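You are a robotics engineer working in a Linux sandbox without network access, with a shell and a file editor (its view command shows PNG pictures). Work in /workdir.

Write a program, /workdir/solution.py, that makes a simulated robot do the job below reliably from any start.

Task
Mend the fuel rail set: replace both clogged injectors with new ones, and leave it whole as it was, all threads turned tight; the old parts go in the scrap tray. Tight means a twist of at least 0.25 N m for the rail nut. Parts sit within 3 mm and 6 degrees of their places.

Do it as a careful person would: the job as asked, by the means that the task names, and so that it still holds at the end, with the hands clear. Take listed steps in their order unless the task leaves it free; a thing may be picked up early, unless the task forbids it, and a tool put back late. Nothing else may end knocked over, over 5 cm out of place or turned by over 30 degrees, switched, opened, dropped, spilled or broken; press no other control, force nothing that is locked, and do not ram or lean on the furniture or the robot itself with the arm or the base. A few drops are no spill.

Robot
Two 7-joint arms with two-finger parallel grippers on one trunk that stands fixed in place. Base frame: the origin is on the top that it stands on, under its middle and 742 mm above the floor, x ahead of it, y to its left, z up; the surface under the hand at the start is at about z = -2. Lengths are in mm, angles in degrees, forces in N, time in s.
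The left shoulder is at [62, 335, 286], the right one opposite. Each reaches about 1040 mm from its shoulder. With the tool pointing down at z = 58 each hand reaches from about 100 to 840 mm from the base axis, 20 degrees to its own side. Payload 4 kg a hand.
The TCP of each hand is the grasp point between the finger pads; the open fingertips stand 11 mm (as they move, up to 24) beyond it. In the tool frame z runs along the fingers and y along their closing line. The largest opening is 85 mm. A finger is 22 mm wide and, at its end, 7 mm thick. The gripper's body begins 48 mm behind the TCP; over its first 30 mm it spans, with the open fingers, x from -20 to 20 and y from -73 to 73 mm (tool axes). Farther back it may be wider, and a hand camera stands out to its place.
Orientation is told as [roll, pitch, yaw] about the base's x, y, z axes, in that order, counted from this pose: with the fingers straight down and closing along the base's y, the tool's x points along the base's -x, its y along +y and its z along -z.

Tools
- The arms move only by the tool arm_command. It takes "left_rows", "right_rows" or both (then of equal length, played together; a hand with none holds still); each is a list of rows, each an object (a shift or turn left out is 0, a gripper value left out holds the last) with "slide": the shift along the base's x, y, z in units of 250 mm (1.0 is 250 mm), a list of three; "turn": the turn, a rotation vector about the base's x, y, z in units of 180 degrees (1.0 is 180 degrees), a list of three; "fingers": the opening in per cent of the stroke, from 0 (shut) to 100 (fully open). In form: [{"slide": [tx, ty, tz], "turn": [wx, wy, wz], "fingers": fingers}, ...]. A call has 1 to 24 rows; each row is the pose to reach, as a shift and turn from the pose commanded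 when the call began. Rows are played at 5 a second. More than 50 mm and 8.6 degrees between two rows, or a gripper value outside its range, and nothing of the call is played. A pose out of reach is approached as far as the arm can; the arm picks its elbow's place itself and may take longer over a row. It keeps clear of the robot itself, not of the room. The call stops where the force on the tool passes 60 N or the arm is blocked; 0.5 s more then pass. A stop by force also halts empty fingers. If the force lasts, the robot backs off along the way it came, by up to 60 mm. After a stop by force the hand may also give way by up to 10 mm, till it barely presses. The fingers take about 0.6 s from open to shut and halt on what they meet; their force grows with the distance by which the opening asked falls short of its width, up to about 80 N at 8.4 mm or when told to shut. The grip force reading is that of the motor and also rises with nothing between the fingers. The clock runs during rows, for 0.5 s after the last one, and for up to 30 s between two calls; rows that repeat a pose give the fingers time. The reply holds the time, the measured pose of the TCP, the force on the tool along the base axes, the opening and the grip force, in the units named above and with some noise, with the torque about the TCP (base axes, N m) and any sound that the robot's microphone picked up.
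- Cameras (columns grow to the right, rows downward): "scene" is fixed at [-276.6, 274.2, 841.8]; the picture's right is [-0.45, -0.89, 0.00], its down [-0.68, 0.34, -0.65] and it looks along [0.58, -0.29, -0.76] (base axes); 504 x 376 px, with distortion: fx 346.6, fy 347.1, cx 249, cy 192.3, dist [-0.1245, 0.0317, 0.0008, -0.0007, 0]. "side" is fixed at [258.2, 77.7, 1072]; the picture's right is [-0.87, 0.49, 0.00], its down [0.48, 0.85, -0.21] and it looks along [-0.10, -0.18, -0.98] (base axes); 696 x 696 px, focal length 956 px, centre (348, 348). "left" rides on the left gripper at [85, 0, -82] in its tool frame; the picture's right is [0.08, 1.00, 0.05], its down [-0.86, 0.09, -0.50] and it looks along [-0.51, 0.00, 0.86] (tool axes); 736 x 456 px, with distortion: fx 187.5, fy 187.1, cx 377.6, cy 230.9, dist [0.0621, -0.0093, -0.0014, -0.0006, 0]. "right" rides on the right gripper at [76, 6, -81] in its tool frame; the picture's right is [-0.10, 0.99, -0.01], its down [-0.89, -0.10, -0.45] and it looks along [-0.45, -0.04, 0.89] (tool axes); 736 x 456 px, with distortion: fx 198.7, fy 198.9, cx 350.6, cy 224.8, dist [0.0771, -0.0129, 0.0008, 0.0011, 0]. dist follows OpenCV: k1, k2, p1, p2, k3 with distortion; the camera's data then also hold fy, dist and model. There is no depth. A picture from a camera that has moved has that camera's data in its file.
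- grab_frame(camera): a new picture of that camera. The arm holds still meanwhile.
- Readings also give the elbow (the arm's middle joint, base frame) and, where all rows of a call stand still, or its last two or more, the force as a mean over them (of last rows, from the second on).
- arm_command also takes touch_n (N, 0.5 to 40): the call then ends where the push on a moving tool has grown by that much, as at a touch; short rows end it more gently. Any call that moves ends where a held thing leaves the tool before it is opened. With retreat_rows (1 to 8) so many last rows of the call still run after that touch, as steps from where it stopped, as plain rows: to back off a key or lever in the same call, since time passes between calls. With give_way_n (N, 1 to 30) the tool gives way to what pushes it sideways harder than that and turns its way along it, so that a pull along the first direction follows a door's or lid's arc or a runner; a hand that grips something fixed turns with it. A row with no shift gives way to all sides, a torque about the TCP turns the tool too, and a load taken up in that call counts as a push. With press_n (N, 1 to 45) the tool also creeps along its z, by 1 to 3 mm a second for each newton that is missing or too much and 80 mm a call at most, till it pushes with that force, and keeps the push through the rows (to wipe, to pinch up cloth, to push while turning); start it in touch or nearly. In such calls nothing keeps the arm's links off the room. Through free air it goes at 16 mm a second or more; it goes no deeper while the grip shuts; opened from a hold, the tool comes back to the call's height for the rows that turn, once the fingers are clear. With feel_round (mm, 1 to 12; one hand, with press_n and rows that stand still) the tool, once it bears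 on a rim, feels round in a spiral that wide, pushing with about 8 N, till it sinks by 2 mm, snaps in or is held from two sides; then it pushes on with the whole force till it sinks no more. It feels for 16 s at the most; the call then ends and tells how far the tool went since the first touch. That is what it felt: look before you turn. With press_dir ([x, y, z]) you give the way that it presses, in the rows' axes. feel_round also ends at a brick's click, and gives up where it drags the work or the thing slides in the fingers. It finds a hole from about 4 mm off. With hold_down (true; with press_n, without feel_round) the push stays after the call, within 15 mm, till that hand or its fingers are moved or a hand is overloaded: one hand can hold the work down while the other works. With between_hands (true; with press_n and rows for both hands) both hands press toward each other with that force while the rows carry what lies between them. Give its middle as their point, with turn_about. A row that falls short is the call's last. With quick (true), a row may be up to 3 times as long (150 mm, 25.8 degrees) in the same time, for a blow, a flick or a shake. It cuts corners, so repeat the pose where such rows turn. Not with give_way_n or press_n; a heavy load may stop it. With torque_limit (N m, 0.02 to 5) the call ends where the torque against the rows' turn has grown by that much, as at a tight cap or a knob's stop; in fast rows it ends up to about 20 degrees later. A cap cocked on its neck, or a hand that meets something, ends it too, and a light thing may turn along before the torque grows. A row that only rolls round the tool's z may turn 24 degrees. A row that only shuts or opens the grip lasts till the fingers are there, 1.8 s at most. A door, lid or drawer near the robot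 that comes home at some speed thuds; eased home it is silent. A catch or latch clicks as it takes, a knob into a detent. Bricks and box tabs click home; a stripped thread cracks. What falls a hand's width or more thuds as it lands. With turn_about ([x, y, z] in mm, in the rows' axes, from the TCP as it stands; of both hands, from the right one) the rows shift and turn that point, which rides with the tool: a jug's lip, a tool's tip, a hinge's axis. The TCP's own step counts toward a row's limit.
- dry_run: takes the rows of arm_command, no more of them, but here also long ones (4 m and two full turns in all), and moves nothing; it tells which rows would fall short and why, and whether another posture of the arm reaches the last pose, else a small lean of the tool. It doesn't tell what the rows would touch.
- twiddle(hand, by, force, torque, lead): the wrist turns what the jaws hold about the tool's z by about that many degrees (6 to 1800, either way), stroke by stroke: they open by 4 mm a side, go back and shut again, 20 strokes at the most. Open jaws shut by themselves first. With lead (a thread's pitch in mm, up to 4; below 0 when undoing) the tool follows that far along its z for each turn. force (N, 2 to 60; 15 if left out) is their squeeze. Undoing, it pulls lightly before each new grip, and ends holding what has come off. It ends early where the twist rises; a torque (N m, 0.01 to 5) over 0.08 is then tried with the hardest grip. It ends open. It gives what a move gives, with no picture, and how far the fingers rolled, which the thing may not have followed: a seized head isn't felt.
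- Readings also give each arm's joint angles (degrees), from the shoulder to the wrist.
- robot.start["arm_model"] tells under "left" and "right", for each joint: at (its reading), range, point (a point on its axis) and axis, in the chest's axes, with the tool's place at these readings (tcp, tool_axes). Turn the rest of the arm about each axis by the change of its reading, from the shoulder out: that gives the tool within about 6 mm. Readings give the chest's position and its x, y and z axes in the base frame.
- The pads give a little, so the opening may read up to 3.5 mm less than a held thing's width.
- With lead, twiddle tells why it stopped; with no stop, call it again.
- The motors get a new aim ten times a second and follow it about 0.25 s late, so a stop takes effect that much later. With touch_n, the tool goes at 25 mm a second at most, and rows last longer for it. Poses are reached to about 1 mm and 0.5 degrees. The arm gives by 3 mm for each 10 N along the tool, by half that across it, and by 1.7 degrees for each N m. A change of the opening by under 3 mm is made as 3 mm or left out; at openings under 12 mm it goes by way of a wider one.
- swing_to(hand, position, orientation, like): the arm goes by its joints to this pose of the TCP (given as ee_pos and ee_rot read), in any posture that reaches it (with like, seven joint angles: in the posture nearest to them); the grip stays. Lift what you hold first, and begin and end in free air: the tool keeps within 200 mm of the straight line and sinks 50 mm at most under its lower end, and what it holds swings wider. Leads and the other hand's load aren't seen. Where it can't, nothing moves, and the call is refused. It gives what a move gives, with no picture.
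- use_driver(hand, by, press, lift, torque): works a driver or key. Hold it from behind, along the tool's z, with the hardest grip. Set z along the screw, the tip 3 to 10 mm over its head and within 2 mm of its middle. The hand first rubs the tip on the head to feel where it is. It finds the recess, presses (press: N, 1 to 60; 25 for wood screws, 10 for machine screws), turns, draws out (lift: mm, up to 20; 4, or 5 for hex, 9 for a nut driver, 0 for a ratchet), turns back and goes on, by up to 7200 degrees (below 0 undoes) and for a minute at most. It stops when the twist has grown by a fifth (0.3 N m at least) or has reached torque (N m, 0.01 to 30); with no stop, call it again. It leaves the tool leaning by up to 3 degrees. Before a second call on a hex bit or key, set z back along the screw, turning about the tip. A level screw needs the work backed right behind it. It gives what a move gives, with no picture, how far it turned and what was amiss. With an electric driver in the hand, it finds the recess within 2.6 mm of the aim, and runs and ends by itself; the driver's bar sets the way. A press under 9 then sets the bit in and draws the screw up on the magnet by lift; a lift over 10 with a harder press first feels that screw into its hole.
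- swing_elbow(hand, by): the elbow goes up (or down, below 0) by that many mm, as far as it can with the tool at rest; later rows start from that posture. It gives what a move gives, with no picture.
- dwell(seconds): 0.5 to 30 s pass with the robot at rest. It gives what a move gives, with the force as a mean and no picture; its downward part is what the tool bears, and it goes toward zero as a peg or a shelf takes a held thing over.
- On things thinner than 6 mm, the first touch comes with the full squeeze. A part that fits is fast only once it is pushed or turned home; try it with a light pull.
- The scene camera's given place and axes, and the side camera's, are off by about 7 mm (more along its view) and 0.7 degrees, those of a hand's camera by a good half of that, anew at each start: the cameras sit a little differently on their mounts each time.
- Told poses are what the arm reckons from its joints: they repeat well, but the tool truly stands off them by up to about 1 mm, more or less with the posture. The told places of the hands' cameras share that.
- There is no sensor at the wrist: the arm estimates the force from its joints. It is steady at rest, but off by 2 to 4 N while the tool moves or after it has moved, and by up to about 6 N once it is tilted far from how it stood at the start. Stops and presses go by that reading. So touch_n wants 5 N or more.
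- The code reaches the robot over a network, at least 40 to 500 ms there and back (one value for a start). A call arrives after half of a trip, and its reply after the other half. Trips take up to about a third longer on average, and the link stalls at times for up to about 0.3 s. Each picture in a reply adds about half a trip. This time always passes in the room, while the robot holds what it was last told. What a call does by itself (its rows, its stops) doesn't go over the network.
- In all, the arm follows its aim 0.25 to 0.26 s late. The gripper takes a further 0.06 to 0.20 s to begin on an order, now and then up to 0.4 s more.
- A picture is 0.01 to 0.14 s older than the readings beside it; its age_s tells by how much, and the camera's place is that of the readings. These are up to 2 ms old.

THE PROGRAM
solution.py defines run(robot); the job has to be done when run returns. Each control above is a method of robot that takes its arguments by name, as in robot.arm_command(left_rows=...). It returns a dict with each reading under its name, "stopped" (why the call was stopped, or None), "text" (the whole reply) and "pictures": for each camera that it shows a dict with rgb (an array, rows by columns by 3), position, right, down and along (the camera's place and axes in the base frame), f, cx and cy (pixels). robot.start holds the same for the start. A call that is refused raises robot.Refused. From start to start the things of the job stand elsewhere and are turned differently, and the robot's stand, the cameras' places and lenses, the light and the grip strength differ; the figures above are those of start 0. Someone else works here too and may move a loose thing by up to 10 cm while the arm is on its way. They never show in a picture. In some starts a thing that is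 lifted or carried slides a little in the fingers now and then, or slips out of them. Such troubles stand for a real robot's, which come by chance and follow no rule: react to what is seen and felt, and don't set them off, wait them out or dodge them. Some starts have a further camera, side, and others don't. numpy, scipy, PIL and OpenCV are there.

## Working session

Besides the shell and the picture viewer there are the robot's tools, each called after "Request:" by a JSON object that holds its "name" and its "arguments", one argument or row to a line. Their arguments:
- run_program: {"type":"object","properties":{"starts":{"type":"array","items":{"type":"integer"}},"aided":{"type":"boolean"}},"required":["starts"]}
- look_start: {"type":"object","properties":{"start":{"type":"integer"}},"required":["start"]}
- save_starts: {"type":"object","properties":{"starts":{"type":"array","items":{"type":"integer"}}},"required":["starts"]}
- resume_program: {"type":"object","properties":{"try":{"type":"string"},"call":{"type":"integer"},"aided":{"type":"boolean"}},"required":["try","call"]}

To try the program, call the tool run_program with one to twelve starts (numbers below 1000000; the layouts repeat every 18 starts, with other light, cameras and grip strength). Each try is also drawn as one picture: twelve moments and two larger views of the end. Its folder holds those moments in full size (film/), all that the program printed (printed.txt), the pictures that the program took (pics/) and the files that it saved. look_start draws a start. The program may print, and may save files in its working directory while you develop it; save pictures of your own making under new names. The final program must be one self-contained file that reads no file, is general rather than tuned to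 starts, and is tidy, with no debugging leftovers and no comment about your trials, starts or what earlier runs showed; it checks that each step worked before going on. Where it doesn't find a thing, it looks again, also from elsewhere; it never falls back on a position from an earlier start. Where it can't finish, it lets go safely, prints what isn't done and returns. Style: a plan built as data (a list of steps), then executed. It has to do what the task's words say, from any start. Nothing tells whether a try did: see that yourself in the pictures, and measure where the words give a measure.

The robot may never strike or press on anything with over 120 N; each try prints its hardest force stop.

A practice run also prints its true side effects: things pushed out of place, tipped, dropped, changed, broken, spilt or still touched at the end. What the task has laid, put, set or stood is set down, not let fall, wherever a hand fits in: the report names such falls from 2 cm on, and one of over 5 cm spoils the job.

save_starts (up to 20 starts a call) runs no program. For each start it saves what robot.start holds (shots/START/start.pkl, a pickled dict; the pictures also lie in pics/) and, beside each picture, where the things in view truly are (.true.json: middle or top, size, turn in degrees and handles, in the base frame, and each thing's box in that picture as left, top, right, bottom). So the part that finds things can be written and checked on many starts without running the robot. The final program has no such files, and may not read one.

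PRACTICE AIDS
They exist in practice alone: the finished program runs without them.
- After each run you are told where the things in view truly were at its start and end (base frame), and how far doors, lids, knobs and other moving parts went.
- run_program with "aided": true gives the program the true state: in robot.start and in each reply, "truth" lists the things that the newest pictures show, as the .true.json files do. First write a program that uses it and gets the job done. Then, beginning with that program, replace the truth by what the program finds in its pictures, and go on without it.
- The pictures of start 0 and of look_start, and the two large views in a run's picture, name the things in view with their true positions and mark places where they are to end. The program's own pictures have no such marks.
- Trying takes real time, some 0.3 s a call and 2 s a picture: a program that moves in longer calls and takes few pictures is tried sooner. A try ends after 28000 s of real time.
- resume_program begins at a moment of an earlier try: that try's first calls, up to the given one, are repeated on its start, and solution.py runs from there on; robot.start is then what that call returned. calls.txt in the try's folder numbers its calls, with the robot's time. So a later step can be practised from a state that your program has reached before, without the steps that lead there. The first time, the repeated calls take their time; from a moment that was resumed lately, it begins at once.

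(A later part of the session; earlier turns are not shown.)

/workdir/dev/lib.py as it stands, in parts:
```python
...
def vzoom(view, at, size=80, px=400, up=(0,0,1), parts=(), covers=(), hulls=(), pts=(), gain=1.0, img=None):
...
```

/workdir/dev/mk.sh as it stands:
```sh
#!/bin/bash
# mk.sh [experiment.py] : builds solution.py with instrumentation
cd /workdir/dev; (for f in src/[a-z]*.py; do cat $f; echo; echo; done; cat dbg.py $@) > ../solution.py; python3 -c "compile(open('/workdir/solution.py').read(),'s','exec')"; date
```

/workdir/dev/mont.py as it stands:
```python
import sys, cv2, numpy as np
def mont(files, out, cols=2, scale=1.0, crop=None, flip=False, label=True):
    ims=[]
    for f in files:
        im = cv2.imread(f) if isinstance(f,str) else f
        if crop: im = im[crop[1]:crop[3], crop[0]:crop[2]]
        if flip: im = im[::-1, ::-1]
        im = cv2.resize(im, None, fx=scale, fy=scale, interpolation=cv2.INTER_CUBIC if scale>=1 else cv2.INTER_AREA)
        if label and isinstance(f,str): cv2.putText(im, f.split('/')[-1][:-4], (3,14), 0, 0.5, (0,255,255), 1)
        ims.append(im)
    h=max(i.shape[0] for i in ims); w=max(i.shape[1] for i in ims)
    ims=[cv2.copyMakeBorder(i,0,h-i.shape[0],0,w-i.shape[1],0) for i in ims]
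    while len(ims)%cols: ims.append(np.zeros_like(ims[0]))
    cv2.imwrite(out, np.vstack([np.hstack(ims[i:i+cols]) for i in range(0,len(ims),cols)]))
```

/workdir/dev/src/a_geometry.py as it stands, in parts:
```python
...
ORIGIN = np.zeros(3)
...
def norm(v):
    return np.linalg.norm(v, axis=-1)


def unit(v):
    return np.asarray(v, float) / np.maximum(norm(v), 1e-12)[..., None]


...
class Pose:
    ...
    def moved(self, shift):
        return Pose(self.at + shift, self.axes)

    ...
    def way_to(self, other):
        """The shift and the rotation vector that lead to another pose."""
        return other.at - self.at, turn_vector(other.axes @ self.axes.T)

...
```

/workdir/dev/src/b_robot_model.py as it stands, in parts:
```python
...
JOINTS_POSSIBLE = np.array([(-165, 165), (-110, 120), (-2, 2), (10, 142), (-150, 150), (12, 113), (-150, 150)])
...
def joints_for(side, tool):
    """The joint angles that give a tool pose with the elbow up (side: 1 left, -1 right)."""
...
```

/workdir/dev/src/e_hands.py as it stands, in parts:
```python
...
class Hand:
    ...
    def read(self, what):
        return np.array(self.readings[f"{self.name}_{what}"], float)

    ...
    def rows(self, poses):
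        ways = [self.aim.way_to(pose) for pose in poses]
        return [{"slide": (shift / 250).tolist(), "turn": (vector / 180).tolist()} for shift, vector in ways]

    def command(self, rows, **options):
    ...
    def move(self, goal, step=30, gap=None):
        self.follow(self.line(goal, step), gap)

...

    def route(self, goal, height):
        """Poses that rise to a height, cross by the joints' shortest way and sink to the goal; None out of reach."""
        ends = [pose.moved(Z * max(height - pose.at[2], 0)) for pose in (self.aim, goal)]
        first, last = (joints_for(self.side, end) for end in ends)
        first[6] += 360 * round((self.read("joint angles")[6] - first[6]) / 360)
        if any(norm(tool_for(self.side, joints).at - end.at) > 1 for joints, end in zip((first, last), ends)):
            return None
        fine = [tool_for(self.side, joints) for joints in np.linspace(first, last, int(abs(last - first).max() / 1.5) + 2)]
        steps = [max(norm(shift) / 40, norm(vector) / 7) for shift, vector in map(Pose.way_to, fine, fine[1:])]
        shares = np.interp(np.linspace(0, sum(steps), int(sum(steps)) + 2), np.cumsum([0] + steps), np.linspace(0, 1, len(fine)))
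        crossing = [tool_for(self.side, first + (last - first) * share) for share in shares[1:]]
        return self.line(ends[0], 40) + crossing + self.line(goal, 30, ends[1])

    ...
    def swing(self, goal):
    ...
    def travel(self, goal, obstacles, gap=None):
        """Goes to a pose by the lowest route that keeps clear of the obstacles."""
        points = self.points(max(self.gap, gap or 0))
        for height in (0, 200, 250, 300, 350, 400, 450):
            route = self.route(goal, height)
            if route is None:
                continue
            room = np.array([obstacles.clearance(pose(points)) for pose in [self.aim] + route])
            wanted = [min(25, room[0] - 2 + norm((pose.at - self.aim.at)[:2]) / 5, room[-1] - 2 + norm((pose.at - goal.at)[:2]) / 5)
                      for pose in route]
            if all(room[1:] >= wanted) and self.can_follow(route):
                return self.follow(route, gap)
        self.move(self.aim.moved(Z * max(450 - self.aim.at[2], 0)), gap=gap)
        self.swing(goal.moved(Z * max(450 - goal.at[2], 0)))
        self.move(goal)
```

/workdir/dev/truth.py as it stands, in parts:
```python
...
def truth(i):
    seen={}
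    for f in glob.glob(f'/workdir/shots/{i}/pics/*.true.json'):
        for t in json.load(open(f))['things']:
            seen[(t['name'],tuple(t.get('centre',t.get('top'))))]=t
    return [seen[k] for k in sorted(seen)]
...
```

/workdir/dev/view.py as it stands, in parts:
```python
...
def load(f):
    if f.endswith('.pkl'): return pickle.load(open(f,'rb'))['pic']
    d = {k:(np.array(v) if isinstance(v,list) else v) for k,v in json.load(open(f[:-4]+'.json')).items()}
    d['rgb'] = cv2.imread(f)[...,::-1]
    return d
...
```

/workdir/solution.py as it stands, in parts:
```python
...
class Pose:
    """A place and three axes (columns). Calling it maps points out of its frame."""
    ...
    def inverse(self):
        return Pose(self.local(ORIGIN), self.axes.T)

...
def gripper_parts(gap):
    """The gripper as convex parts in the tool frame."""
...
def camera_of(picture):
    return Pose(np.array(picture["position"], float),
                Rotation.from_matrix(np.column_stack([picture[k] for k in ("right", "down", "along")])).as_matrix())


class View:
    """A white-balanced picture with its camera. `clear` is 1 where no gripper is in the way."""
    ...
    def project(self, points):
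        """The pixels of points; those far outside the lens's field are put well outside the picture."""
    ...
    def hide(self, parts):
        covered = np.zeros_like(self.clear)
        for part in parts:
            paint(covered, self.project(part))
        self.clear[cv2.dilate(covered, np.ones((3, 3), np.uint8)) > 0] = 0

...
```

```bash
cd /workdir; ls -l --time-style=full-iso runs/01[56]*/{v001.pkl,log.txt} | cut -c30-; cat $(ls -d runs/* | tail -1)/log.txt | cut -c1-200
```

```text
25 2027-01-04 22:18:39.325467201 +0000 runs/015_start1/log.txt
64 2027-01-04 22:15:29.640435737 +0000 runs/015_start1/v001.pkl
08 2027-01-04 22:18:37.466801932 +0000 runs/015_start2/log.txt
03 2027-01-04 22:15:36.206082846 +0000 runs/015_start2/v001.pkl
   0.0 #0    view 1 left run
   0.0 #0    view 2 right run
   0.0 #1    dry can_follow<travel<rest left hand would fall short: row 14, 15, 16, 17, 18, 19, 20, 21 (row 14: joint 6, 7 at its end (1 is at the shoulder); short by 6.0 mm and 128.0 degrees; another
   0.0 #2    dry can_follow<travel<rest left hand would fall short: row 14, 15, 16, 17, 18, 19, 20, 21 (row 14: joint 6, 7 at its end (1 is at the shoulder); short by 6.0 mm and 128.0 degrees; another
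   0.0 #3    dry can_follow<travel<rest left hand would fall short: row 14, 15, 16, 17, 18, 19, 20, 21 (row 14: joint 6, 7 at its end (1 is at the shoulder); short by 6.0 mm and 128.0 degrees; another
   0.0 #4    dry can_follow<travel<rest left hand would fall short: row 14, 15, 16, 17, 18, 19, 20, 21 (row 14: joint 6, 7 at its end (1 is at the shoulder); short by 6.0 mm and 128.0 degrees; another
   0.0 #5    dry can_follow<travel<rest left hand would fall short: row 14, 15, 16, 17, 18, 19, 20, 21 (row 14: joint 6, 7 at its end (1 is at the shoulder); short by 6.0 mm and 128.0 degrees; another
   0.0 #6    dry can_follow<travel<rest left hand would fall short: row 14, 15, 16, 17, 18, 19, 20, 21 (row 14: joint 6, 7 at its end (1 is at the shoulder); short by 5.0 mm and 135.0 degrees; another
   0.0 #7    dry can_follow<travel<rest left hand would fall short: row 15, 16, 17, 18, 19, 20, 21, 22, 23 (row 15: joint 6, 7 at its end (1 is at the shoulder); short by 6.0 mm and 147.0 degrees; ano
   2.9 #8    L follow<move<travel [371.5 271.8 449.7] [-0.1  0.   0. ] g 85.1 F [0 0 1] q [118 -24  72  81  24 106 139]
  13.4 #9    L swing<travel<rest [279.7 480.  450.6] [  0.    0.1 -90. ] g 85.1 F [ 0 -2  0] q [-29  -6   5  86   1 100 -56]
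  14.8 #10    L follow<move<travel [279.8 479.9 379.5] [  0.    0.1 -90. ] g 85.1 F [ 1 -1  1] q [-29  -7   5  99   1  87 -56]
  14.8 #11    view 3 left look<see<run
  14.8 #12    dry can_follow<travel<rest right hand would fall short: row 15, 16, 17, 18, 19, 20, 21 (row 15: joint 6, 7 at its end (1 is at the shoulder); short by 8.0 mm and 116.0 degrees; another p
  14.8 #13    dry can_follow<travel<rest right hand would fall short: row 15, 16, 17, 18, 19, 20, 21 (row 15: joint 6, 7 at its end (1 is at the shoulder); short by 8.0 mm and 116.0 degrees; another p
  14.8 #14    dry can_follow<travel<rest right hand would fall short: row 15, 16, 17, 18, 19, 20, 21 (row 15: joint 6, 7 at its end (1 is at the shoulder); short by 8.0 mm and 116.0 degrees; another p
  14.8 #15    dry can_follow<travel<rest right hand would fall short: row 15, 16, 17, 18, 19, 20, 21 (row 15: joint 6, 7 at its end (1 is at the shoulder); short by 8.0 mm and 116.0 degrees; another p
  14.8 #16    dry can_follow<travel<rest right hand would fall short: row 15, 16, 17, 18, 19, 20, 21 (row 15: joint 6, 7 at its end (1 is at the shoulder); short by 8.0 mm and 116.0 degrees; another p
  14.8 #17    dry can_follow<travel<rest right hand would fall short: row 15, 16, 17, 18, 19, 20, 21 (row 15: joint 6, 7 at its end (1 is at the shoulder); short by 8.0 mm and 119.0 degrees; another p
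  14.8 #18    dry can_follow<travel<rest right hand would fall short: row 15, 16, 17, 18, 19, 20, 21, 22 (row 15: joint 6, 7 at its end (1 is at the shoulder); short by 9.0 mm and 131.0 degrees; anoth
  17.2 #19    R follow<move<travel [368.2 -73.8 449.6] [0.1 0.1 0. ] g 85.1 F [ 1  0 -1] q [ 37  13  -4  66   1 102 140]
  27.7 #20    R swing<travel<rest [ 279.8 -480.   449.6] [ 0.1  0.  90.1] g 85.1 F [2 1 0] q [-29  -6   4  86   0 100 -56]
  29.1 #21    R follow<move<travel [ 280.4 -480.1  380.5] [ 0.1  0.  90.2] g 85.1 F [1 1 0] q [-29  -7   4  99   0  88 -56]
  29.1 #22    view 4 right look<see<run
  32.6 #24    L follow<travel<run [280.  130.1 379. ] [   0.     0.  -104.9] g 85.1 F [ 0 -2 -2] q [   4   -2  -36   94   -1   87 -115]
  32.6 #25    view 5 left look<see<run
  32.6 #26    dry can_follow<travel<run left hand would fall short: row 15, 16, 17, 18 (row 15: joint 6, 7 at its end (1 is at the shoulder); short by 1.0 mm and 40.0 degrees; another posture of the a
  32.6 #27    dry can_follow<travel<run left hand would fall short: row 15, 16, 17, 18 (row 15: joint 6, 7 at its end (1 is at the shoulder); short by 1.0 mm and 40.0 degrees; another posture of the a
  32.6 #28    dry can_follow<travel<run left hand would fall short: row 15, 16, 17, 18 (row 15: joint 6, 7 at its end (1 is at the shoulder); short by 1.0 mm and 40.0 degrees; another posture of the a
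  32.6 #29    dry can_follow<travel<run left hand would fall short: row 15, 16, 17, 18 (row 15: joint 6, 7 at its end (1 is at the shoulder); short by 1.0 mm and 40.0 degrees; another posture of the a
  32.6 #30    dry can_follow<travel<run left hand would fall short: row 15, 16, 17, 18 (row 15: joint 6, 7 at its end (1 is at the shoulder); short by 1.0 mm and 40.0 degrees; another posture of the a
  32.6 #31    dry can_follow<travel<run left hand would fall short: row 15, 16, 17, 18 (row 15: joint 6, 7 at its end (1 is at the shoulder); short by 2.0 mm and 43.0 degrees; another posture of the a
  32.6 #32    dry can_follow<travel<run left hand would fall short: row 15, 16, 17, 18, 19 (row 15: joint 6, 7 at its end (1 is at the shoulder); short by 1.0 mm and 56.0 degrees; another posture of t
  35.1 #33    L follow<move<travel [279.9 130.2 449.3] [   0.     0.  -104.8] g 85.1 F [ 0 -3 -1] q [   5   -1  -36   81   -1  100 -116]
  47.7 #34    L swing<travel<run [259.7 130.1 450.1] [ 0.1 -0.2 15.2] g 85.1 F [-1 -1  0] q [ 36  -4  -8  84   0 100 121]
  49.1 #35    L follow<move<travel [260.3 129.9 380. ] [-0.1  0.3 14.7] g 85.1 F [ 0 -2 -2] q [ 36  -4  -8  97  -1  87 122]
  49.1 #36    view 6 left look<see<run
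  49.1 #37    dry can_follow<travel<rest left hand would fall short: row 15, 16, 17, 18, 19, 20 (row 15: joint 6, 7 at its end (1 is at the shoulder); short by 7.0 mm and 96.0 degrees; another posture
  49.1 #38    dry can_follow<travel<rest left hand would fall short: row 15, 16, 17, 18, 19, 20 (row 15: joint 6, 7 at its end (1 is at the shoulder); short by 7.0 mm and 96.0 degrees; another posture
  49.1 #39    dry can_follow<travel<rest left hand would fall short: row 15, 16, 17, 18, 19, 20 (row 15: joint 6, 7 at its end (1 is at the shoulder); short by 7.0 mm and 96.0 degrees; another posture
  49.1 #40    dry can_follow<travel<rest left hand would fall short: row 15, 16, 17, 18, 19, 20 (row 15: joint 6, 7 at its end (1 is at the shoulder); short by 7.0 mm and 96.0 degrees; another posture
  49.1 #41    dry can_follow<travel<rest left hand would fall short: row 15, 16, 17, 18, 19, 20 (row 15: joint 6, 7 at its end (1 is at the shoulder); short by 7.0 mm and 96.0 degrees; another posture
  49.1 #42    dry can_follow<travel<rest left hand would fall short: row 15, 16, 17, 18, 19, 20 (row 15: joint 6, 7 at its end (1 is at the shoulder); short by 7.0 mm and 101.0 degrees; another postur
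  49.1 #43    dry can_follow<travel<rest left hand would fall short: row 15, 16, 17, 18, 19, 20, 21 (row 15: joint 6, 7 at its end (1 is at the shoulder); short by 8.0 mm and 113.0 degrees; another po
  51.5 #44    L follow<move<travel [259.8 130.1 449.9] [-0.2  0.2 14.7] g 85.1 F [ 0 -2 -1] q [ 36  -4  -8  84  -1 100 122]
  61.1 #45    L swing<travel<rest [279.6 479.9 449.9] [ -0.1   0.  -89.8] g 85.1 F [ 0 -2 -2] q [-30  -6   4  86   0 100 -56]
  62.5 #46    L follow<move<travel [280.2 480.2 380.2] [ -0.1   0.  -89.9] g 85.1 F [ 1 -1  1] q [-30  -6   4  99   0  88 -56]
  65.9 #48    R follow<travel<run [ 280.3 -129.7  380.2] [ -0.1   0.2 104.8] g 85.1 F [1 0 0] q [   4   -2  -37   94   -1   87 -116]
  65.9 #49    view 7 right look<see<run
  65.9 #50    dry can_follow<travel<run right hand would fall short: row 15, 16, 17, 18 (row 15: joint 6, 7 at its end (1 is at the shoulder); short by 2.0 mm and 40.0 degrees; another posture of the 
  65.9 #51    dry can_follow<travel<run right hand would fall short: row 15, 16, 17, 18 (row 15: joint 6, 7 at its end (1 is at the shoulder); short by 2.0 mm and 40.0 degrees; another posture of the 
  65.9 #52    dry can_follow<travel<run right hand would fall short: row 15, 16, 17, 18 (row 15: joint 6, 7 at its end (1 is at the shoulder); short by 2.0 mm and 40.0 degrees; another posture of the 
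  65.9 #53    dry can_follow<travel<run right hand would fall short: row 15, 16, 17, 18 (row 15: joint 6, 7 at its end (1 is at the shoulder); short by 2.0 mm and 40.0 degrees; another posture of the 
  65.9 #54    dry can_follow<travel<run right hand would fall short: row 15, 16, 17, 18 (row 15: joint 6, 7 at its end (1 is at the shoulder); short by 2.0 mm and 40.0 degrees; another posture of the 
  65.9 #55    dry can_follow<travel<run right hand would fall short: row 15, 16, 17, 18 (row 15: joint 6, 7 at its end (1 is at the shoulder); short by 2.0 mm and 44.0 degrees; another posture of the 
  65.9 #56    dry can_follow<travel<run right hand would fall short: row 15, 16, 17, 18, 19 (row 15: joint 6, 7 at its end (1 is at the shoulder); short by 1.0 mm and 56.0 degrees; another posture of 
  68.3 #57    R follow<move<travel [ 279.9 -130.   450.2] [ -0.1   0.2 104.9] g 85.1 F [ 1  1 -1] q [   4   -1  -37   81    0  100 -116]
  80.9 #58    R swing<travel<run [ 260.  -130.2  449.6] [  0.   -0.1 -15.2] g 85.1 F [ 0 -1  0] q [ 38  -4  -6  84   0 100 121]
  82.3 #59    R follow<move<travel [ 259.4 -129.8  379.7] [ -0.3   0.  -14.7] g 85.1 F [0 1 0] q [ 37  -4  -7  97   0  87 121]
  82.3 #60    view 8 right look<see<run
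  82.3 #61    dry can_follow<travel<rest right hand would fall short: row 15, 16, 17, 18, 19, 20 (row 15: joint 6, 7 at its end (1 is at the shoulder); short by 7.0 mm and 96.0 degrees; another postur
  82.3 #62    dry can_follow<travel<rest right hand would fall short: row 15, 16, 17, 18, 19, 20 (row 15: joint 6, 7 at its end (1 is at the shoulder); short by 7.0 mm and 96.0 degrees; another postur
  82.3 #63    dry can_follow<travel<rest right hand would fall short: row 15, 16, 17, 18, 19, 20 (row 15: joint 6, 7 at its end (1 is at the shoulder); short by 7.0 mm and 96.0 degrees; another postur
  82.3 #64    dry can_follow<travel<rest right hand would fall short: row 15, 16, 17, 18, 19, 20 (row 15: joint 6, 7 at its end (1 is at the shoulder); short by 7.0 mm and 96.0 degrees; another postur
  82.3 #65    dry can_follow<travel<rest right hand would fall short: row 15, 16, 17, 18, 19, 20 (row 15: joint 6, 7 at its end (1 is at the shoulder); short by 7.0 mm and 96.0 degrees; another postur
  82.3 #66    dry can_follow<travel<rest right hand would fall short: row 15, 16, 17, 18, 19, 20 (row 15: joint 6, 7 at its end (1 is at the shoulder); short by 7.0 mm and 101.0 degrees; another postu
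  82.3 #67    dry can_follow<travel<rest right hand would fall short: row 15, 16, 17, 18, 19, 20, 21 (row 15: joint 6, 7 at its end (1 is at the shoulder); short by 8.0 mm and 113.0 degrees; another p
  84.7 #68    R follow<move<travel [ 259.8 -129.9  450.6] [ -0.2   0.  -14.7] g 85.1 F [ 0  1 -2] q [ 37  -3  -7  83   0 100 121]
  94.3 #69    R swing<travel<rest [ 280.3 -479.7  450.2] [-0.1 -0.2 89.9] g 85.1 F [1 1 1] q [-33  -6   1  86   0 100 -56]
  95.7 #70    R follow<move<travel [ 279.4 -479.8  379.7] [ 0.1  0.4 89.9] g 85.1 F [2 0 0] q [-33  -7   1  99   0  87 -56]
  98.9 #72    L follow<travel<run [425.1 418.9  75.3] [ -0.1   0.  -90.4] g 85.1 F [-1 -1  0] q [-16  30  -3 118   3  32 -79]
  98.9 #73    view 9 left look<see<run
 102.9 #75    L follow<travel<run [425.2 419.4  74.8] [  0.    0.  179.6] g 85.1 F [ 1 -2  0] q [-34  33 -28 117  26  35 -12]
 102.9 #76    view 10 left look<see<run
 107.1 #78    L follow<travel<run [342.9 391.   76.2] [  0.3   0.1 -90.5] g 85.1 F [ 2 -2 -2] q [-14  23  -2 134   2  23 -79]
 107.1 #79    view 11 left look<see<run
 111.1 #81    L follow<travel<run [342.4 391.4  76.4] [  0.   -0.1 179.7] g 85.1 F [ 0 -3 -1] q [-35  26 -29 133  28  27 -17]
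 111.1 #82    view 12 left look<see<run
 115.8 #84    L follow<travel<run [309.9 232.9 172.1] [  0.1   0.2 -90.1] g 85.1 F [ 1 -1  0] q [ -16   10  -42  128    9   46 -122]
 115.8 #85    view 13 left look<see<run
 119.9 #87    L follow<travel<run [310.2 233.  172.3] [  0.   0. 180.] g 85.1 F [ 0 -3  1] q [-31  14 -61 127  17  47 -40]
 119.9 #88    view 14 left look<see<run
 125.0 #90    L follow<travel<run [310.3 233.3 172.1] [ 0.1  0.2 59.8] g 85.1 F [ 0 -2 -1] q [-41  40 -94 127  45  65  43]
 125.0 #91    view 15 left look<see<run
 125.0 #92    dry can_follow<travel<rest left hand would fall short: row 14, 15, 16 (row 14: joint 6, 7 at its end (1 is at the shoulder); short by 6.0 mm and 65.0 degrees; another posture of the arm 
 125.0 #93    dry can_follow<travel<rest left hand would fall short: row 14, 15, 16 (row 14: joint 6, 7 at its end (1 is at the shoulder); short by 6.0 mm and 65.0 degrees; another posture of the arm 
 125.0 #94    dry can_follow<travel<rest left hand would fall short: row 15, 16, 17 (row 15: joint 6, 7 at its end (1 is at the shoulder); short by 5.0 mm and 66.0 degrees; another posture of the arm 
 125.0 #95    dry can_follow<travel<rest left hand would fall short: row 16, 17, 18 (row 16: joint 6, 7 at its end (1 is at the shoulder); short by 5.0 mm and 67.0 degrees; another posture of the arm 
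 125.0 #96    dry can_follow<travel<rest left hand would fall short: row 16, 17, 18 (row 16: joint 6, 7 at its end (1 is at the shoulder); short by 4.0 mm and 68.0 degrees; another posture of the arm 
 125.0 #97    dry can_follow<travel<rest left hand would fall short: row 17, 18, 19 (row 17: joint 6, 7 at its end (1 is at the shoulder); short by 5.0 mm and 73.0 degrees; another posture of the arm 
 125.0 #98    dry can_follow<travel<rest left hand would fall short: row 17, 18, 19, 20 (row 17: joint 6, 7 at its end (1 is at the shoulder); short by 6.0 mm and 85.0 degrees; another posture of the 
 128.7 #99    L follow<move<travel [310.2 232.9 449.9] [ 0.1  0.2 59.8] g 85.1 F [ 0  0 -1] q [ -52   29 -118   84   26  109   59]
 135.2 #100    L swing<travel<rest [280.2 480.1 450. ] [  0.   -0.1 -90.1] g 85.1 F [ 1 -2  0] q [-34  -6   1  86   0 100 -55]
 136.6 #101    L follow<move<travel [279.9 479.5 379.8] [ -0.1  -0.1 -90.2] g 85.1 F [ 0 -2  0] q [-34  -6   1  99   0  88 -55]
 140.7 #103    R follow<travel<run [242.5 -54.2 170.2] [  0.2   0.2 179.9] g 85.1 F [1 0 0] q [ 24  18 -40 118  16  49 -74]
 140.7 #104    view 16 right look<see<run
 144.8 #106    R follow<travel<run [242.4 -54.1 171.2] [  0.2   0.2 -89.9] g 85.1 F [1 0 0] q [  9  27 -64 118  31  54   0]
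 144.8 #107    view 17 right look<see<run
 148.8 #109    R follow<travel<run [242.3 -54.3 171.2] [-0.1  0.3  0.2] g 85.1 F [-1 -1  0] q [  3  46 -88 117  49  70  69]
 148.8 #110    view 18 right look<see<run
```

```bash
cd /workdir; tail -32 runs/015_start1/log.txt | awk '!/dry/ || !seen++; !/dry/{seen=0}' | cut -c1-300
```

```text
 106.0 #61    dry can_follow<travel<rest right hand would fall short: row 15, 16, 17, 18, 19, 20 (row 15: joint 6, 7 at its end (1 is at the shoulder); short by 7.0 mm and 95.0 degrees; another posture of the arm reaches the last pose)
 112.1 #68    R follow<move<travel [ 259.6 -130.2  450. ] [ -0.2  -0.1 -15.3] g 85.1 F [ 0  0 -1] q [ 35  -3  -9  84   0 100 121]
 122.1 #69    R swing<travel<rest [ 279.5 -479.8  449.8] [-0.1  0.2 90.1] g 85.1 F [0 1 0] q [-31  -6   3  86   0 100 -56]
 123.9 #70    R follow<move<travel [ 280.6 -480.   379.8] [ 0.1  0.  90.1] g 85.1 F [0 1 1] q [-30  -6   3  99   0  87 -56]
 128.2 #72    L follow<travel<run [293.7 259.3 120.1] [ -0.1   0.2 -89.8] g 85.1 F [2 0 1] q [   2   12  -17  137    7   32 -115]
 128.2 #73    view 9 left look<see<run
 133.7 #75    L follow<travel<run [294.  259.1 119.4] [  -0.3    0.3 -179.7] g 85.1 F [1 0 0] q [-17  15 -40 137  19  32 -39]
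 133.7 #76    view 10 left look<see<run
 139.8 #78    L follow<travel<run [216.  232.6 166.1] [-25.2   0.3 -89.9] g 85.1 F [ 1 -1  0] q [ -10   19  -35  126    0   62 -116]
 139.8 #79    view 11 left look<see<run
 145.4 #81    L follow<travel<run [216.  232.4 166.1] [  -0.2  -25.  -179.7] g 85.1 F [ 0 -2  0] q [-24  24 -54 125   8  62 -37]
 145.4 #82    view 12 left look<see<run
 151.7 #84    L follow<travel<run [197.  213.9 166.4] [ 12.9 -21.4  57.7] g 85.1 F [ 1 -1  0] q [  5  37 -80 129  37  78   9]
 151.7 #85    view 13 left look<see<run
 156.0 #87    L follow<travel<run [149.3 164.9 169.4] [ 0.   0.1 90.4] g 85.1 F [1 0 0] q [ -25   21 -103  139   28   50   -8]
 156.0 #88    view 14 left look<see<run
 162.1 #90    L follow<travel<run [148.5 114.  107.9] [25.   0.   0.3] g 85.1 F [0 0 2] q [ 29  59 -79 120  47  83  44]
 162.1 #91    view 15 left look<see<run
 162.1 #92    dry can_follow<travel<rest left hand would fall short: row 16, 17, 18, 19, 20, 21, 22 (row 16: joint 6, 7 at its end (1 is at the shoulder); short by 7.0 mm and 87.0 degrees; another posture of the arm reaches the last pose)
 169.9 #98    L follow<move<travel [149.3 113.6 436.7] [24.9  0.   0.3] g 85.1 F [0 0 0] q [ 36  10 -48  80  10 118  97] left hand out of reach, approached as far as the arm can: row 12 (row 12: joint 6 at its end (1 is at the shou
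 171.3 #99    L follow<move<travel [149.5 113.5 436.5] [24.9  0.   0.3] g 85.1 F [0 0 0] q [ 36  10 -48  80  11 118  97]
```

```bash
cd /workdir/dev; python3 - <<'E'
p='src/e_hands.py'; s=open(p).read()
s=s.replace('''        ways = [self.aim.way_to(pose) for pose in poses]
        return [{"slide": (shift / 250).tolist(), "turn": (vector / 180).tolist()} for shift, vector in ways]
''','''        """The rows for poses, with turns that run on smoothly past half a revolution."""
        rows, last = [], ORIGIN
        for shift, vector in map(self.aim.way_to, poses):
            last = min(vector, vector - 360 * unit(vector), key=lambda v: norm(v - last))
            rows.append({"slide": (shift / 250).tolist(), "turn": (last / 180).tolist()})
        return rows
''')
a=s.index("    def route("); b=s.index("        fine = [")
s=s[:a]+'''    def raised(self, pose, height):
        """The pose lifted toward a height, as far as the joints allow."""
        while pose.at[2] < height:
            higher = pose.moved(Z * min(20, height - pose.at[2] + 0.01))
            joints = joints_for(self.side, higher)
            if not all(low <= joints[k] <= high for k, (low, high) in enumerate(JOINTS_POSSIBLE) if k in (3, 5)):
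                break
            pose = higher
        return pose

    def route(self, goal, height):
        """Poses that rise to a height, cross by the joints' shortest way and sink to the goal."""
        ends = [self.raised(pose, height) for pose in (self.aim, goal)]
        first, last = (joints_for(self.side, end) for end in ends)
        first[6] += 360 * round((self.read("joint angles")[6] - first[6]) / 360)
'''+s[b:]
s=s.replace('''            if route is None:
                continue
''','')
s=s.replace('''        self.move(self.aim.moved(Z * max(450 - self.aim.at[2], 0)), gap=gap)
        self.swing(goal.moved(Z * max(450 - goal.at[2], 0)))
''','''        self.move(self.raised(self.aim, 450), gap=gap)
        self.swing(self.raised(goal, 450))
''')
open(p,'w').write(s)
E
./mk.sh e13.py
```

```text
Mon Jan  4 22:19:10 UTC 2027
```

Request:
{"name": "run_program", "arguments": {
  "starts": [0,3,7,9,13,16],
  "aided": true
}}

```text
start 0: the program ran to its end; ended at 142 s after 66 calls; force stops 0; side effects: none; picture: runs/016_start0/film.png
truly, at the start (base frame, mm): fuel rail middle [235.0, -24.0, 115.0], turned -80.0 degrees; port injector middle [214.0, 76.0, 72.0], turned -80.0 degrees; port injector middle [225.0, 9.0, 72.0], turned -80.0 degrees; port injector middle [279.0, 148.0, 8.0], turned 57.0 degrees; port injector middle [33.0, 201.0, 8.0], turned 75.0 degrees; rail nut middle [210.0, 124.0, 133.0], turned -71.0 degrees; rail nut middle [261.0, -173.0, 132.0], turned -149.0 degrees; clogged injector middle [236.0, -59.0, 72.0], turned -80.0 degrees; clogged injector middle [248.0, -127.0, 72.0], turned -80.0 degrees; scrap tray inside top [292.0, -315.0, 2.0], turned 113.0 degrees; leaflet middle [484.0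, 116.0, 128.0], turned -84.0 degrees; scrap tray middle [292.0, -315.0, 16.0], turned -67.0 degrees
truly, at the end (base frame, mm): fuel rail middle [235.0, -24.0, 115.0], turned -80.0 degrees; port injector middle [214.0, 76.0, 72.0], turned -80.0 degrees; port injector middle [225.0, 9.0, 72.0], turned -80.0 degrees; port injector middle [279.0, 148.0, 8.0], turned 57.0 degrees; port injector middle [33.0, 201.0, 8.0], turned 75.0 degrees; rail nut middle [210.0, 124.0, 133.0], turned -71.0 degrees; rail nut middle [261.0, -173.0, 132.0], turned -149.0 degrees; clogged injector middle [236.0, -59.0, 72.0], turned -80.0 degrees; clogged injector middle [248.0, -127.0, 72.0], turned -80.0 degrees; scrap tray inside top [292.0, -315.0, 2.0], turned 113.0 degrees; scrap tray middle [292.0, -315.0, 16.0], turned -67.0 degrees; leaflet middle [484.0, 116.0, 128.0], turned -84.0 degrees

start 3: the program ran to its end; ended at 122 s after 62 calls; force stops 0; side effects: none; picture: runs/016_start3/film.png
truly, at the start (base frame, mm): fuel rail middle [279.0, 81.0, 125.0], turned -81.0 degrees; port injector middle [198.0, 427.0, 4.0], turned 125.0 degrees; port injector middle [267.0, 118.0, 77.0], turned -81.0 degrees; port injector middle [184.0, 56.0, 6.0], turned -37.0 degrees; port injector middle [293.0, -34.0, 77.0], turned -81.0 degrees; rail nut middle [251.0, 247.0, 143.0], turned -81.0 degrees; rail nut middle [307.0, -86.0, 143.0], turned -81.0 degrees; clogged injector middle [280.0, 42.0, 77.0], turned -81.0 degrees; clogged injector middle [255.0, 194.0, 77.0], turned -81.0 degrees; scrap tray inside top [326.0, -189.0, -1.0], turned 98.0 degrees; leaflet middle [515.0, 225.0, 129.0], turned -82.0 degrees; scrap tray middle [326.0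, -189.0, 14.0], turned -82.0 degrees
truly, at the end (base frame, mm): fuel rail middle [279.0, 81.0, 125.0], turned -81.0 degrees; port injector middle [198.0, 427.0, 4.0], turned 125.0 degrees; port injector middle [267.0, 118.0, 77.0], turned -81.0 degrees; port injector middle [184.0, 56.0, 6.0], turned -37.0 degrees; port injector middle [293.0, -34.0, 77.0], turned -81.0 degrees; rail nut middle [251.0, 247.0, 143.0], turned -81.0 degrees; rail nut middle [307.0, -86.0, 143.0], turned -81.0 degrees; clogged injector middle [280.0, 42.0, 77.0], turned -81.0 degrees; clogged injector middle [255.0, 194.0, 77.0], turned -81.0 degrees; scrap tray inside top [326.0, -189.0, -1.0], turned 98.0 degrees; scrap tray middle [326.0, -189.0, 14.0], turned -82.0 degrees; leaflet middle [515.0, 225.0, 129.0], turned -82.0 degrees

start 7: the program ran to its end; ended at 139 s after 61 calls; force stops 0; side effects: none; picture: runs/016_start7/film.png
truly, at the start (base frame, mm): fuel rail middle [266.0, 42.0, 108.0], turned -78.0 degrees; port injector middle [355.0, 344.0, 6.0], turned 13.0 degrees; port injector middle [254.0, 74.0, 66.0], turned -78.0 degrees; port injector middle [185.0, 173.0, 7.0], turned -153.0 degrees; port injector middle [283.0, -57.0, 66.0], turned -78.0 degrees; rail nut middle [234.0, 186.0, 124.0], turned -78.0 degrees; rail nut middle [298.0, -102.0, 127.0], turned 47.0 degrees; clogged injector middle [269.0, 8.0, 66.0], turned -78.0 degrees; clogged injector middle [240.0, 140.0, 66.0], turned -78.0 degrees; scrap tray inside top [311.0, -264.0, -2.0], turned 88.0 degrees; leaflet middle [498.0, 63.0, 120.0], turned -73.0 degrees; scrap tray middle [311.0, -264.0, 12.0], turned -92.0 degrees
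truly, at the end (base frame, mm): fuel rail middle [266.0, 42.0, 108.0], turned -78.0 degrees; port injector middle [355.0, 344.0, 6.0], turned 13.0 degrees; port injector middle [254.0, 74.0, 66.0], turned -78.0 degrees; port injector middle [185.0, 173.0, 7.0], turned -153.0 degrees; port injector middle [283.0, -57.0, 66.0], turned -78.0 degrees; rail nut middle [234.0, 186.0, 124.0], turned -78.0 degrees; rail nut middle [298.0, -102.0, 127.0], turned 47.0 degrees; clogged injector middle [269.0, 8.0, 66.0], turned -78.0 degrees; clogged injector middle [240.0, 140.0, 66.0], turned -78.0 degrees; scrap tray inside top [311.0, -264.0, -2.0], turned 88.0 degrees; scrap tray middle [311.0, -264.0, 12.0], turned -92.0 degrees; leaflet middle [498.0, 63.0, 120.0], turned -73.0 degrees

start 9: the program ran to its end; ended at 133 s after 63 calls; force stops 0; side effects: none; picture: runs/016_start9/film.png
truly, at the start (base frame, mm): fuel rail middle [235.0, 112.0, 108.0], turned -95.0 degrees; port injector middle [154.0, 317.0, 1.0], turned -79.0 degrees; port injector middle [233.0, 146.0, 65.0], turned -95.0 degrees; port injector middle [416.0, 295.0, 1.0], turned -52.0 degrees; port injector middle [221.0, 11.0, 65.0], turned -95.0 degrees; rail nut middle [248.0, 260.0, 123.0], turned -95.0 degrees; rail nut middle [222.0, -36.0, 125.0], turned -95.0 degrees; clogged injector middle [227.0, 79.0, 65.0], turned -95.0 degrees; clogged injector middle [239.0, 213.0, 65.0], turned -95.0 degrees; scrap tray inside top [192.0, -180.0, -3.0], turned 91.0 degrees; leaflet middle [496.0, 4.0, 129.0], turned -106.0 degrees; scrap tray middle [192.0, -180.0, 11.0], turned -89.0 degrees
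truly, at the end (base frame, mm): fuel rail middle [235.0, 112.0, 108.0], turned -95.0 degrees; port injector middle [154.0, 317.0, 1.0], turned -79.0 degrees; port injector middle [233.0, 146.0, 65.0], turned -95.0 degrees; port injector middle [416.0, 295.0, 1.0], turned -52.0 degrees; port injector middle [221.0, 11.0, 65.0], turned -95.0 degrees; rail nut middle [248.0, 260.0, 123.0], turned -95.0 degrees; rail nut middle [222.0, -36.0, 125.0], turned -95.0 degrees; clogged injector middle [227.0, 79.0, 65.0], turned -95.0 degrees; clogged injector middle [239.0, 213.0, 65.0], turned -95.0 degrees; scrap tray inside top [192.0, -180.0, -3.0], turned 91.0 degrees; scrap tray middle [192.0, -180.0, 11.0], turned -89.0 degrees; leaflet middle [496.0, 4.0, 129.0], turned -106.0 degrees

start 13: the program ran to its end; ended at 121 s after 61 calls; force stops 0; side effects: none; picture: runs/016_start13/film.png
truly, at the start (base frame, mm): fuel rail middle [272.0, 64.0, 115.0], turned -93.0 degrees; port injector middle [272.0, 169.0, 71.0], turned -93.0 degrees; port injector middle [323.0, 132.0, 28.0], turned 129.0 degrees; port injector middle [265.0, 30.0, 71.0], turned -93.0 degrees; port injector middle [369.0, 236.0, 7.0], turned -39.0 degrees; rail nut middle [280.0, 217.0, 133.0], turned -170.0 degrees; rail nut middle [264.0, -88.0, 131.0], turned -93.0 degrees; clogged injector middle [269.0, 99.0, 71.0], turned -93.0 degrees; clogged injector middle [262.0, -40.0, 71.0], turned -93.0 degrees; scrap tray inside top [236.0, -234.0, 1.0], turned 88.0 degrees; leaflet middle [540.0, 55.0, 127.0], turned -102.0 degrees; scrap tray middle [236.0, -234.0, 16.0], turned -92.0 degrees
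truly, at the end (base frame, mm): fuel rail middle [272.0, 64.0, 115.0], turned -93.0 degrees; port injector middle [272.0, 169.0, 71.0], turned -93.0 degrees; port injector middle [323.0, 132.0, 28.0], turned 129.0 degrees; port injector middle [265.0, 30.0, 71.0], turned -93.0 degrees; port injector middle [369.0, 236.0, 7.0], turned -39.0 degrees; rail nut middle [280.0, 217.0, 133.0], turned -170.0 degrees; rail nut middle [264.0, -88.0, 131.0], turned -93.0 degrees; clogged injector middle [269.0, 99.0, 71.0], turned -93.0 degrees; clogged injector middle [262.0, -40.0, 71.0], turned -93.0 degrees; scrap tray inside top [236.0, -234.0, 1.0], turned 88.0 degrees; scrap tray middle [236.0, -234.0, 16.0], turned -92.0 degrees; leaflet middle [540.0, 55.0, 127.0], turned -102.0 degrees

start 16: the program ran to its end; ended at 125 s after 65 calls; force stops 0; side effects: none; picture: runs/016_start16/film.png
truly, at the start (base frame, mm): fuel rail middle [267.0, 88.0, 126.0], turned -99.0 degrees; port injector middle [140.0, 115.0, 6.0], turned -77.0 degrees; port injector middle [267.0, 126.0, 78.0], turned -99.0 degrees; port injector middle [243.0, 343.0, 9.0], turned -169.0 degrees; port injector middle [243.0, -25.0, 78.0], turned -99.0 degrees; rail nut middle [293.0, 253.0, 144.0], turned -99.0 degrees; rail nut middle [240.0, -78.0, 144.0], turned -99.0 degrees; clogged injector middle [279.0, 202.0, 78.0], turned -99.0 degrees; clogged injector middle [255.0, 51.0, 78.0], turned -99.0 degrees; scrap tray inside top [214.0, -214.0, 1.0], turned 77.0 degrees; leaflet middle [557.0, -7.0, 129.0], turned -95.0 degrees; scrap tray middle [214.0, -214.0, 15.0], turned -103.0 degrees
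truly, at the end (base frame, mm): fuel rail middle [267.0, 88.0, 126.0], turned -99.0 degrees; port injector middle [140.0, 115.0, 6.0], turned -77.0 degrees; port injector middle [267.0, 126.0, 78.0], turned -99.0 degrees; port injector middle [243.0, 343.0, 9.0], turned -169.0 degrees; port injector middle [243.0, -25.0, 78.0], turned -99.0 degrees; rail nut middle [293.0, 253.0, 144.0], turned -99.0 degrees; rail nut middle [240.0, -78.0, 144.0], turned -99.0 degrees; clogged injector middle [279.0, 202.0, 78.0], turned -99.0 degrees; clogged injector middle [255.0, 51.0, 78.0], turned -99.0 degrees; scrap tray inside top [214.0, -214.0, 1.0], turned 77.0 degrees; scrap tray middle [214.0, -214.0, 15.0], turned -103.0 degrees; leaflet middle [557.0, -7.0, 129.0], turned -95.0 degrees
```

```bash
cd /workdir; for d in runs/016*; do echo $d $(stat -c %y $d/v001.pkl | cut -c12-19) $(stat -c %y $d/log.txt | cut -c12-19); grep -h "dry\|TROUBLE\|swing\|stopped\|reach" $d/log.txt | cut -c1-220 | head -4; done
```

```text
runs/016_start0 22:20:47 22:23:11
  60.6 #28 TROUBLE the right arm finds no way (it found no way there; nothing moved)
  72.0 #30    R swing<travel<run [ 32.7 200.7 437.6] [-0.1 -0.2 29.9] g 85.3 F [ 0  0 -1] q [ 93  35   0  34   0 112 117]
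  88.7 #34    R swing<travel<rest [ 280.  -479.8  449.9] [-0.1  0.  90.2] g 85.3 F [ 0  1 -1] q [-28  -6   5  86   0 100 -56]
runs/016_start13 22:20:00 22:22:23
runs/016_start16 22:19:51 22:22:17
runs/016_start3 22:20:39 22:22:49
runs/016_start7 22:20:00 22:22:32
runs/016_start9 22:20:02 22:22:30
```

```bash
cd /workdir; cd dev; cat >> lib.py <<'E'
import pickle
def loadview(f, corr=None):
    d=pickle.load(open(f,'rb')); p=dict(d['pic']); p['rgb']=cv2.imdecode(p['rgb'],1)
    v=View(p,camera_of(p)@(corr or Pose(*d['corr']))); v.mount=Pose(*d['mount']); v.tool=camera_of(p)@v.mount.inverse(); v.hide([v.tool(x) for x in gripper_parts(d['gap'])])
    v.d=d; v.pic=p; v.tag=d['tag']; v.hand=d['hand']; v.gap=d['gap']; v.file=f
    return v
def views(run): return [loadview(f) for f in sorted(_g.glob(f'/workdir/runs/{run}/v*.pkl'))]
def rtruth(run): return pickle.load(open(f'/workdir/runs/{run}/truth.pkl','rb'))
def vortho(v,z=0,x=(-150,750),y=(-800,800),mm=3,img=None):
    P=np.stack(np.broadcast_arrays(np.arange(x[1],x[0],-mm)[:,None],np.arange(y[1],y[0],-mm)[None],z),-1).astype(float); uv=v.project(P).astype(np.float32)
    src=np.clip(v.rgb[...,::-1]*v.clear[...,None],0,255).astype(np.uint8) if img is None else img
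    return cv2.remap(src,uv[...,0],uv[...,1],cv2.INTER_LINEAR)
def bgr(v): return np.clip(v.rgb[...,::-1],0,255).astype(np.uint8)
SURV=['015_start2']+['016_start%d'%i for i in (0,3,7,9,13,16)]
E
python3 - <<'E'
from lib import *
ims=[]
for r in ('016_start9','016_start13'):
    V=views(r); ims+=[vortho(v,mm=3.2) for v in V if v.tag in('rest','inner','front')]
mont(ims,'../v/a.jpg',3)
E
```

```text
(no output)
```

View /workdir/v/a.jpg

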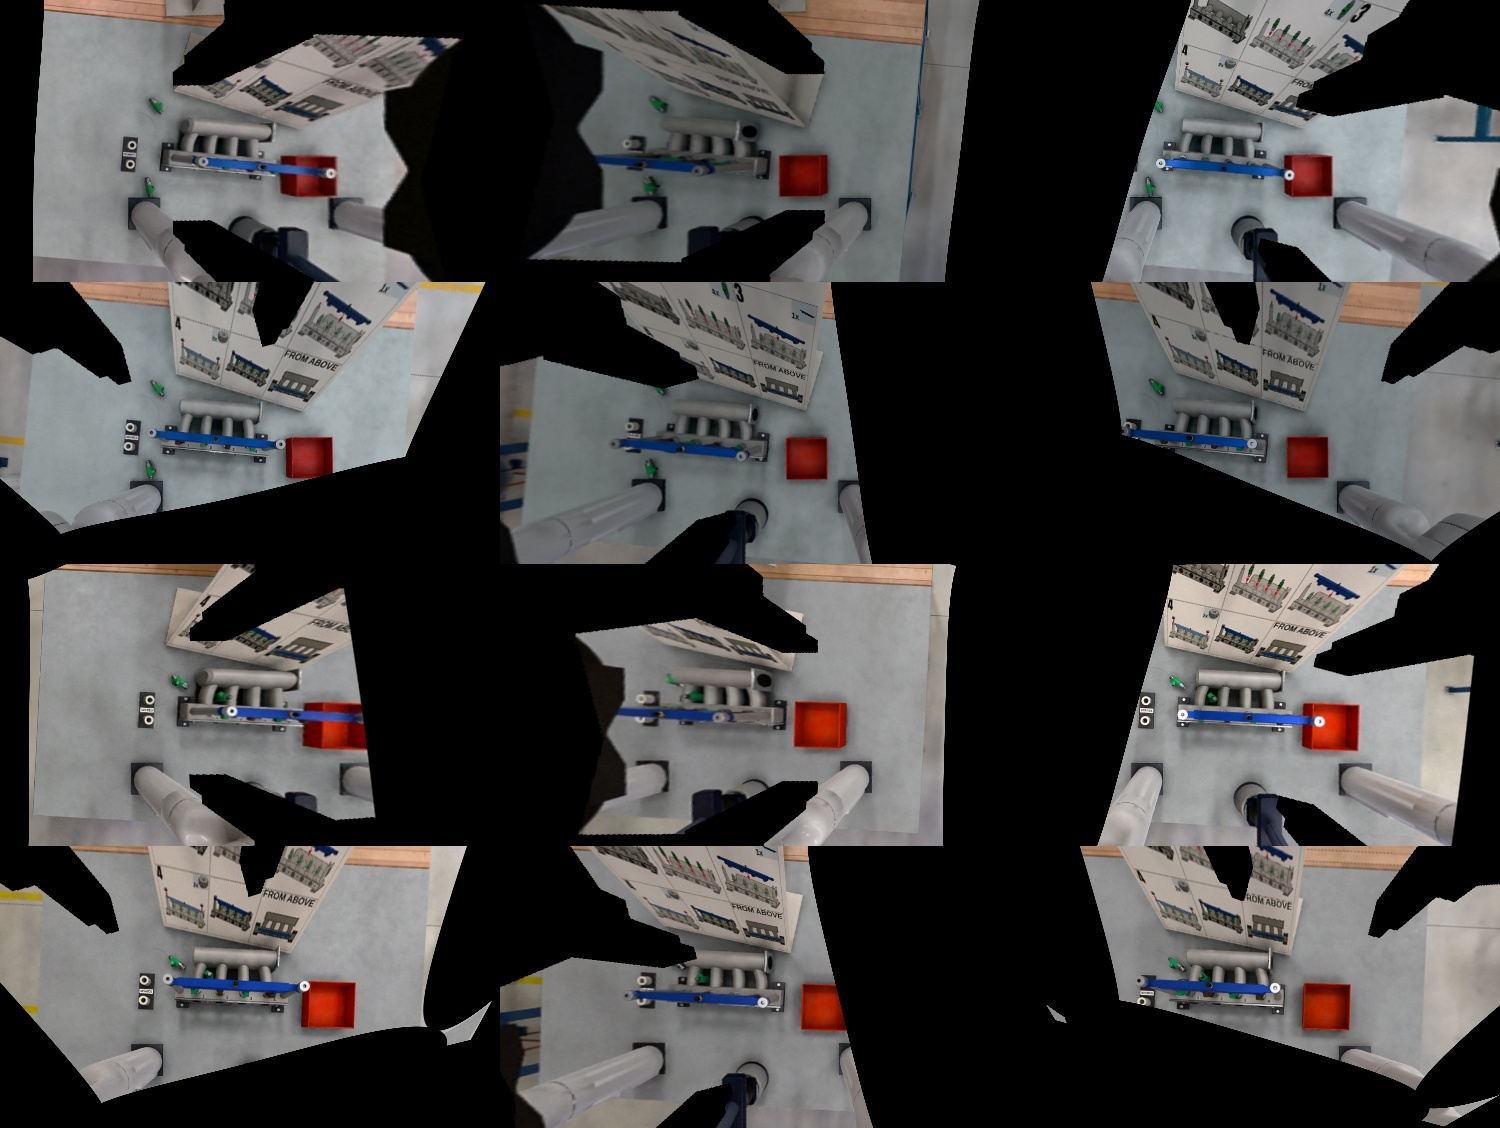

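```bash
cd /workdir/dev; python3 - <<'E'
from lib import *
ims=[]
for r in SURV:
    V=[v for v in views(r) if isinstance(v.tag,tuple)]
    N=[v for v in V if v.tag[0]=='rail nut']; I=[v for v in V if v.tag[0]!='rail nut']
    row=[vzoom(v,v.tag[1],70,200) for v in N[0:6:2]+N[5:6]]+[vzoom(v,v.tag[1],130,200) for v in I]
    ims+=row+[np.zeros_like(row[0])]*(8-len(row))
mont(ims,'../v/a.jpg',8)
E
```

```text
(no output)
```

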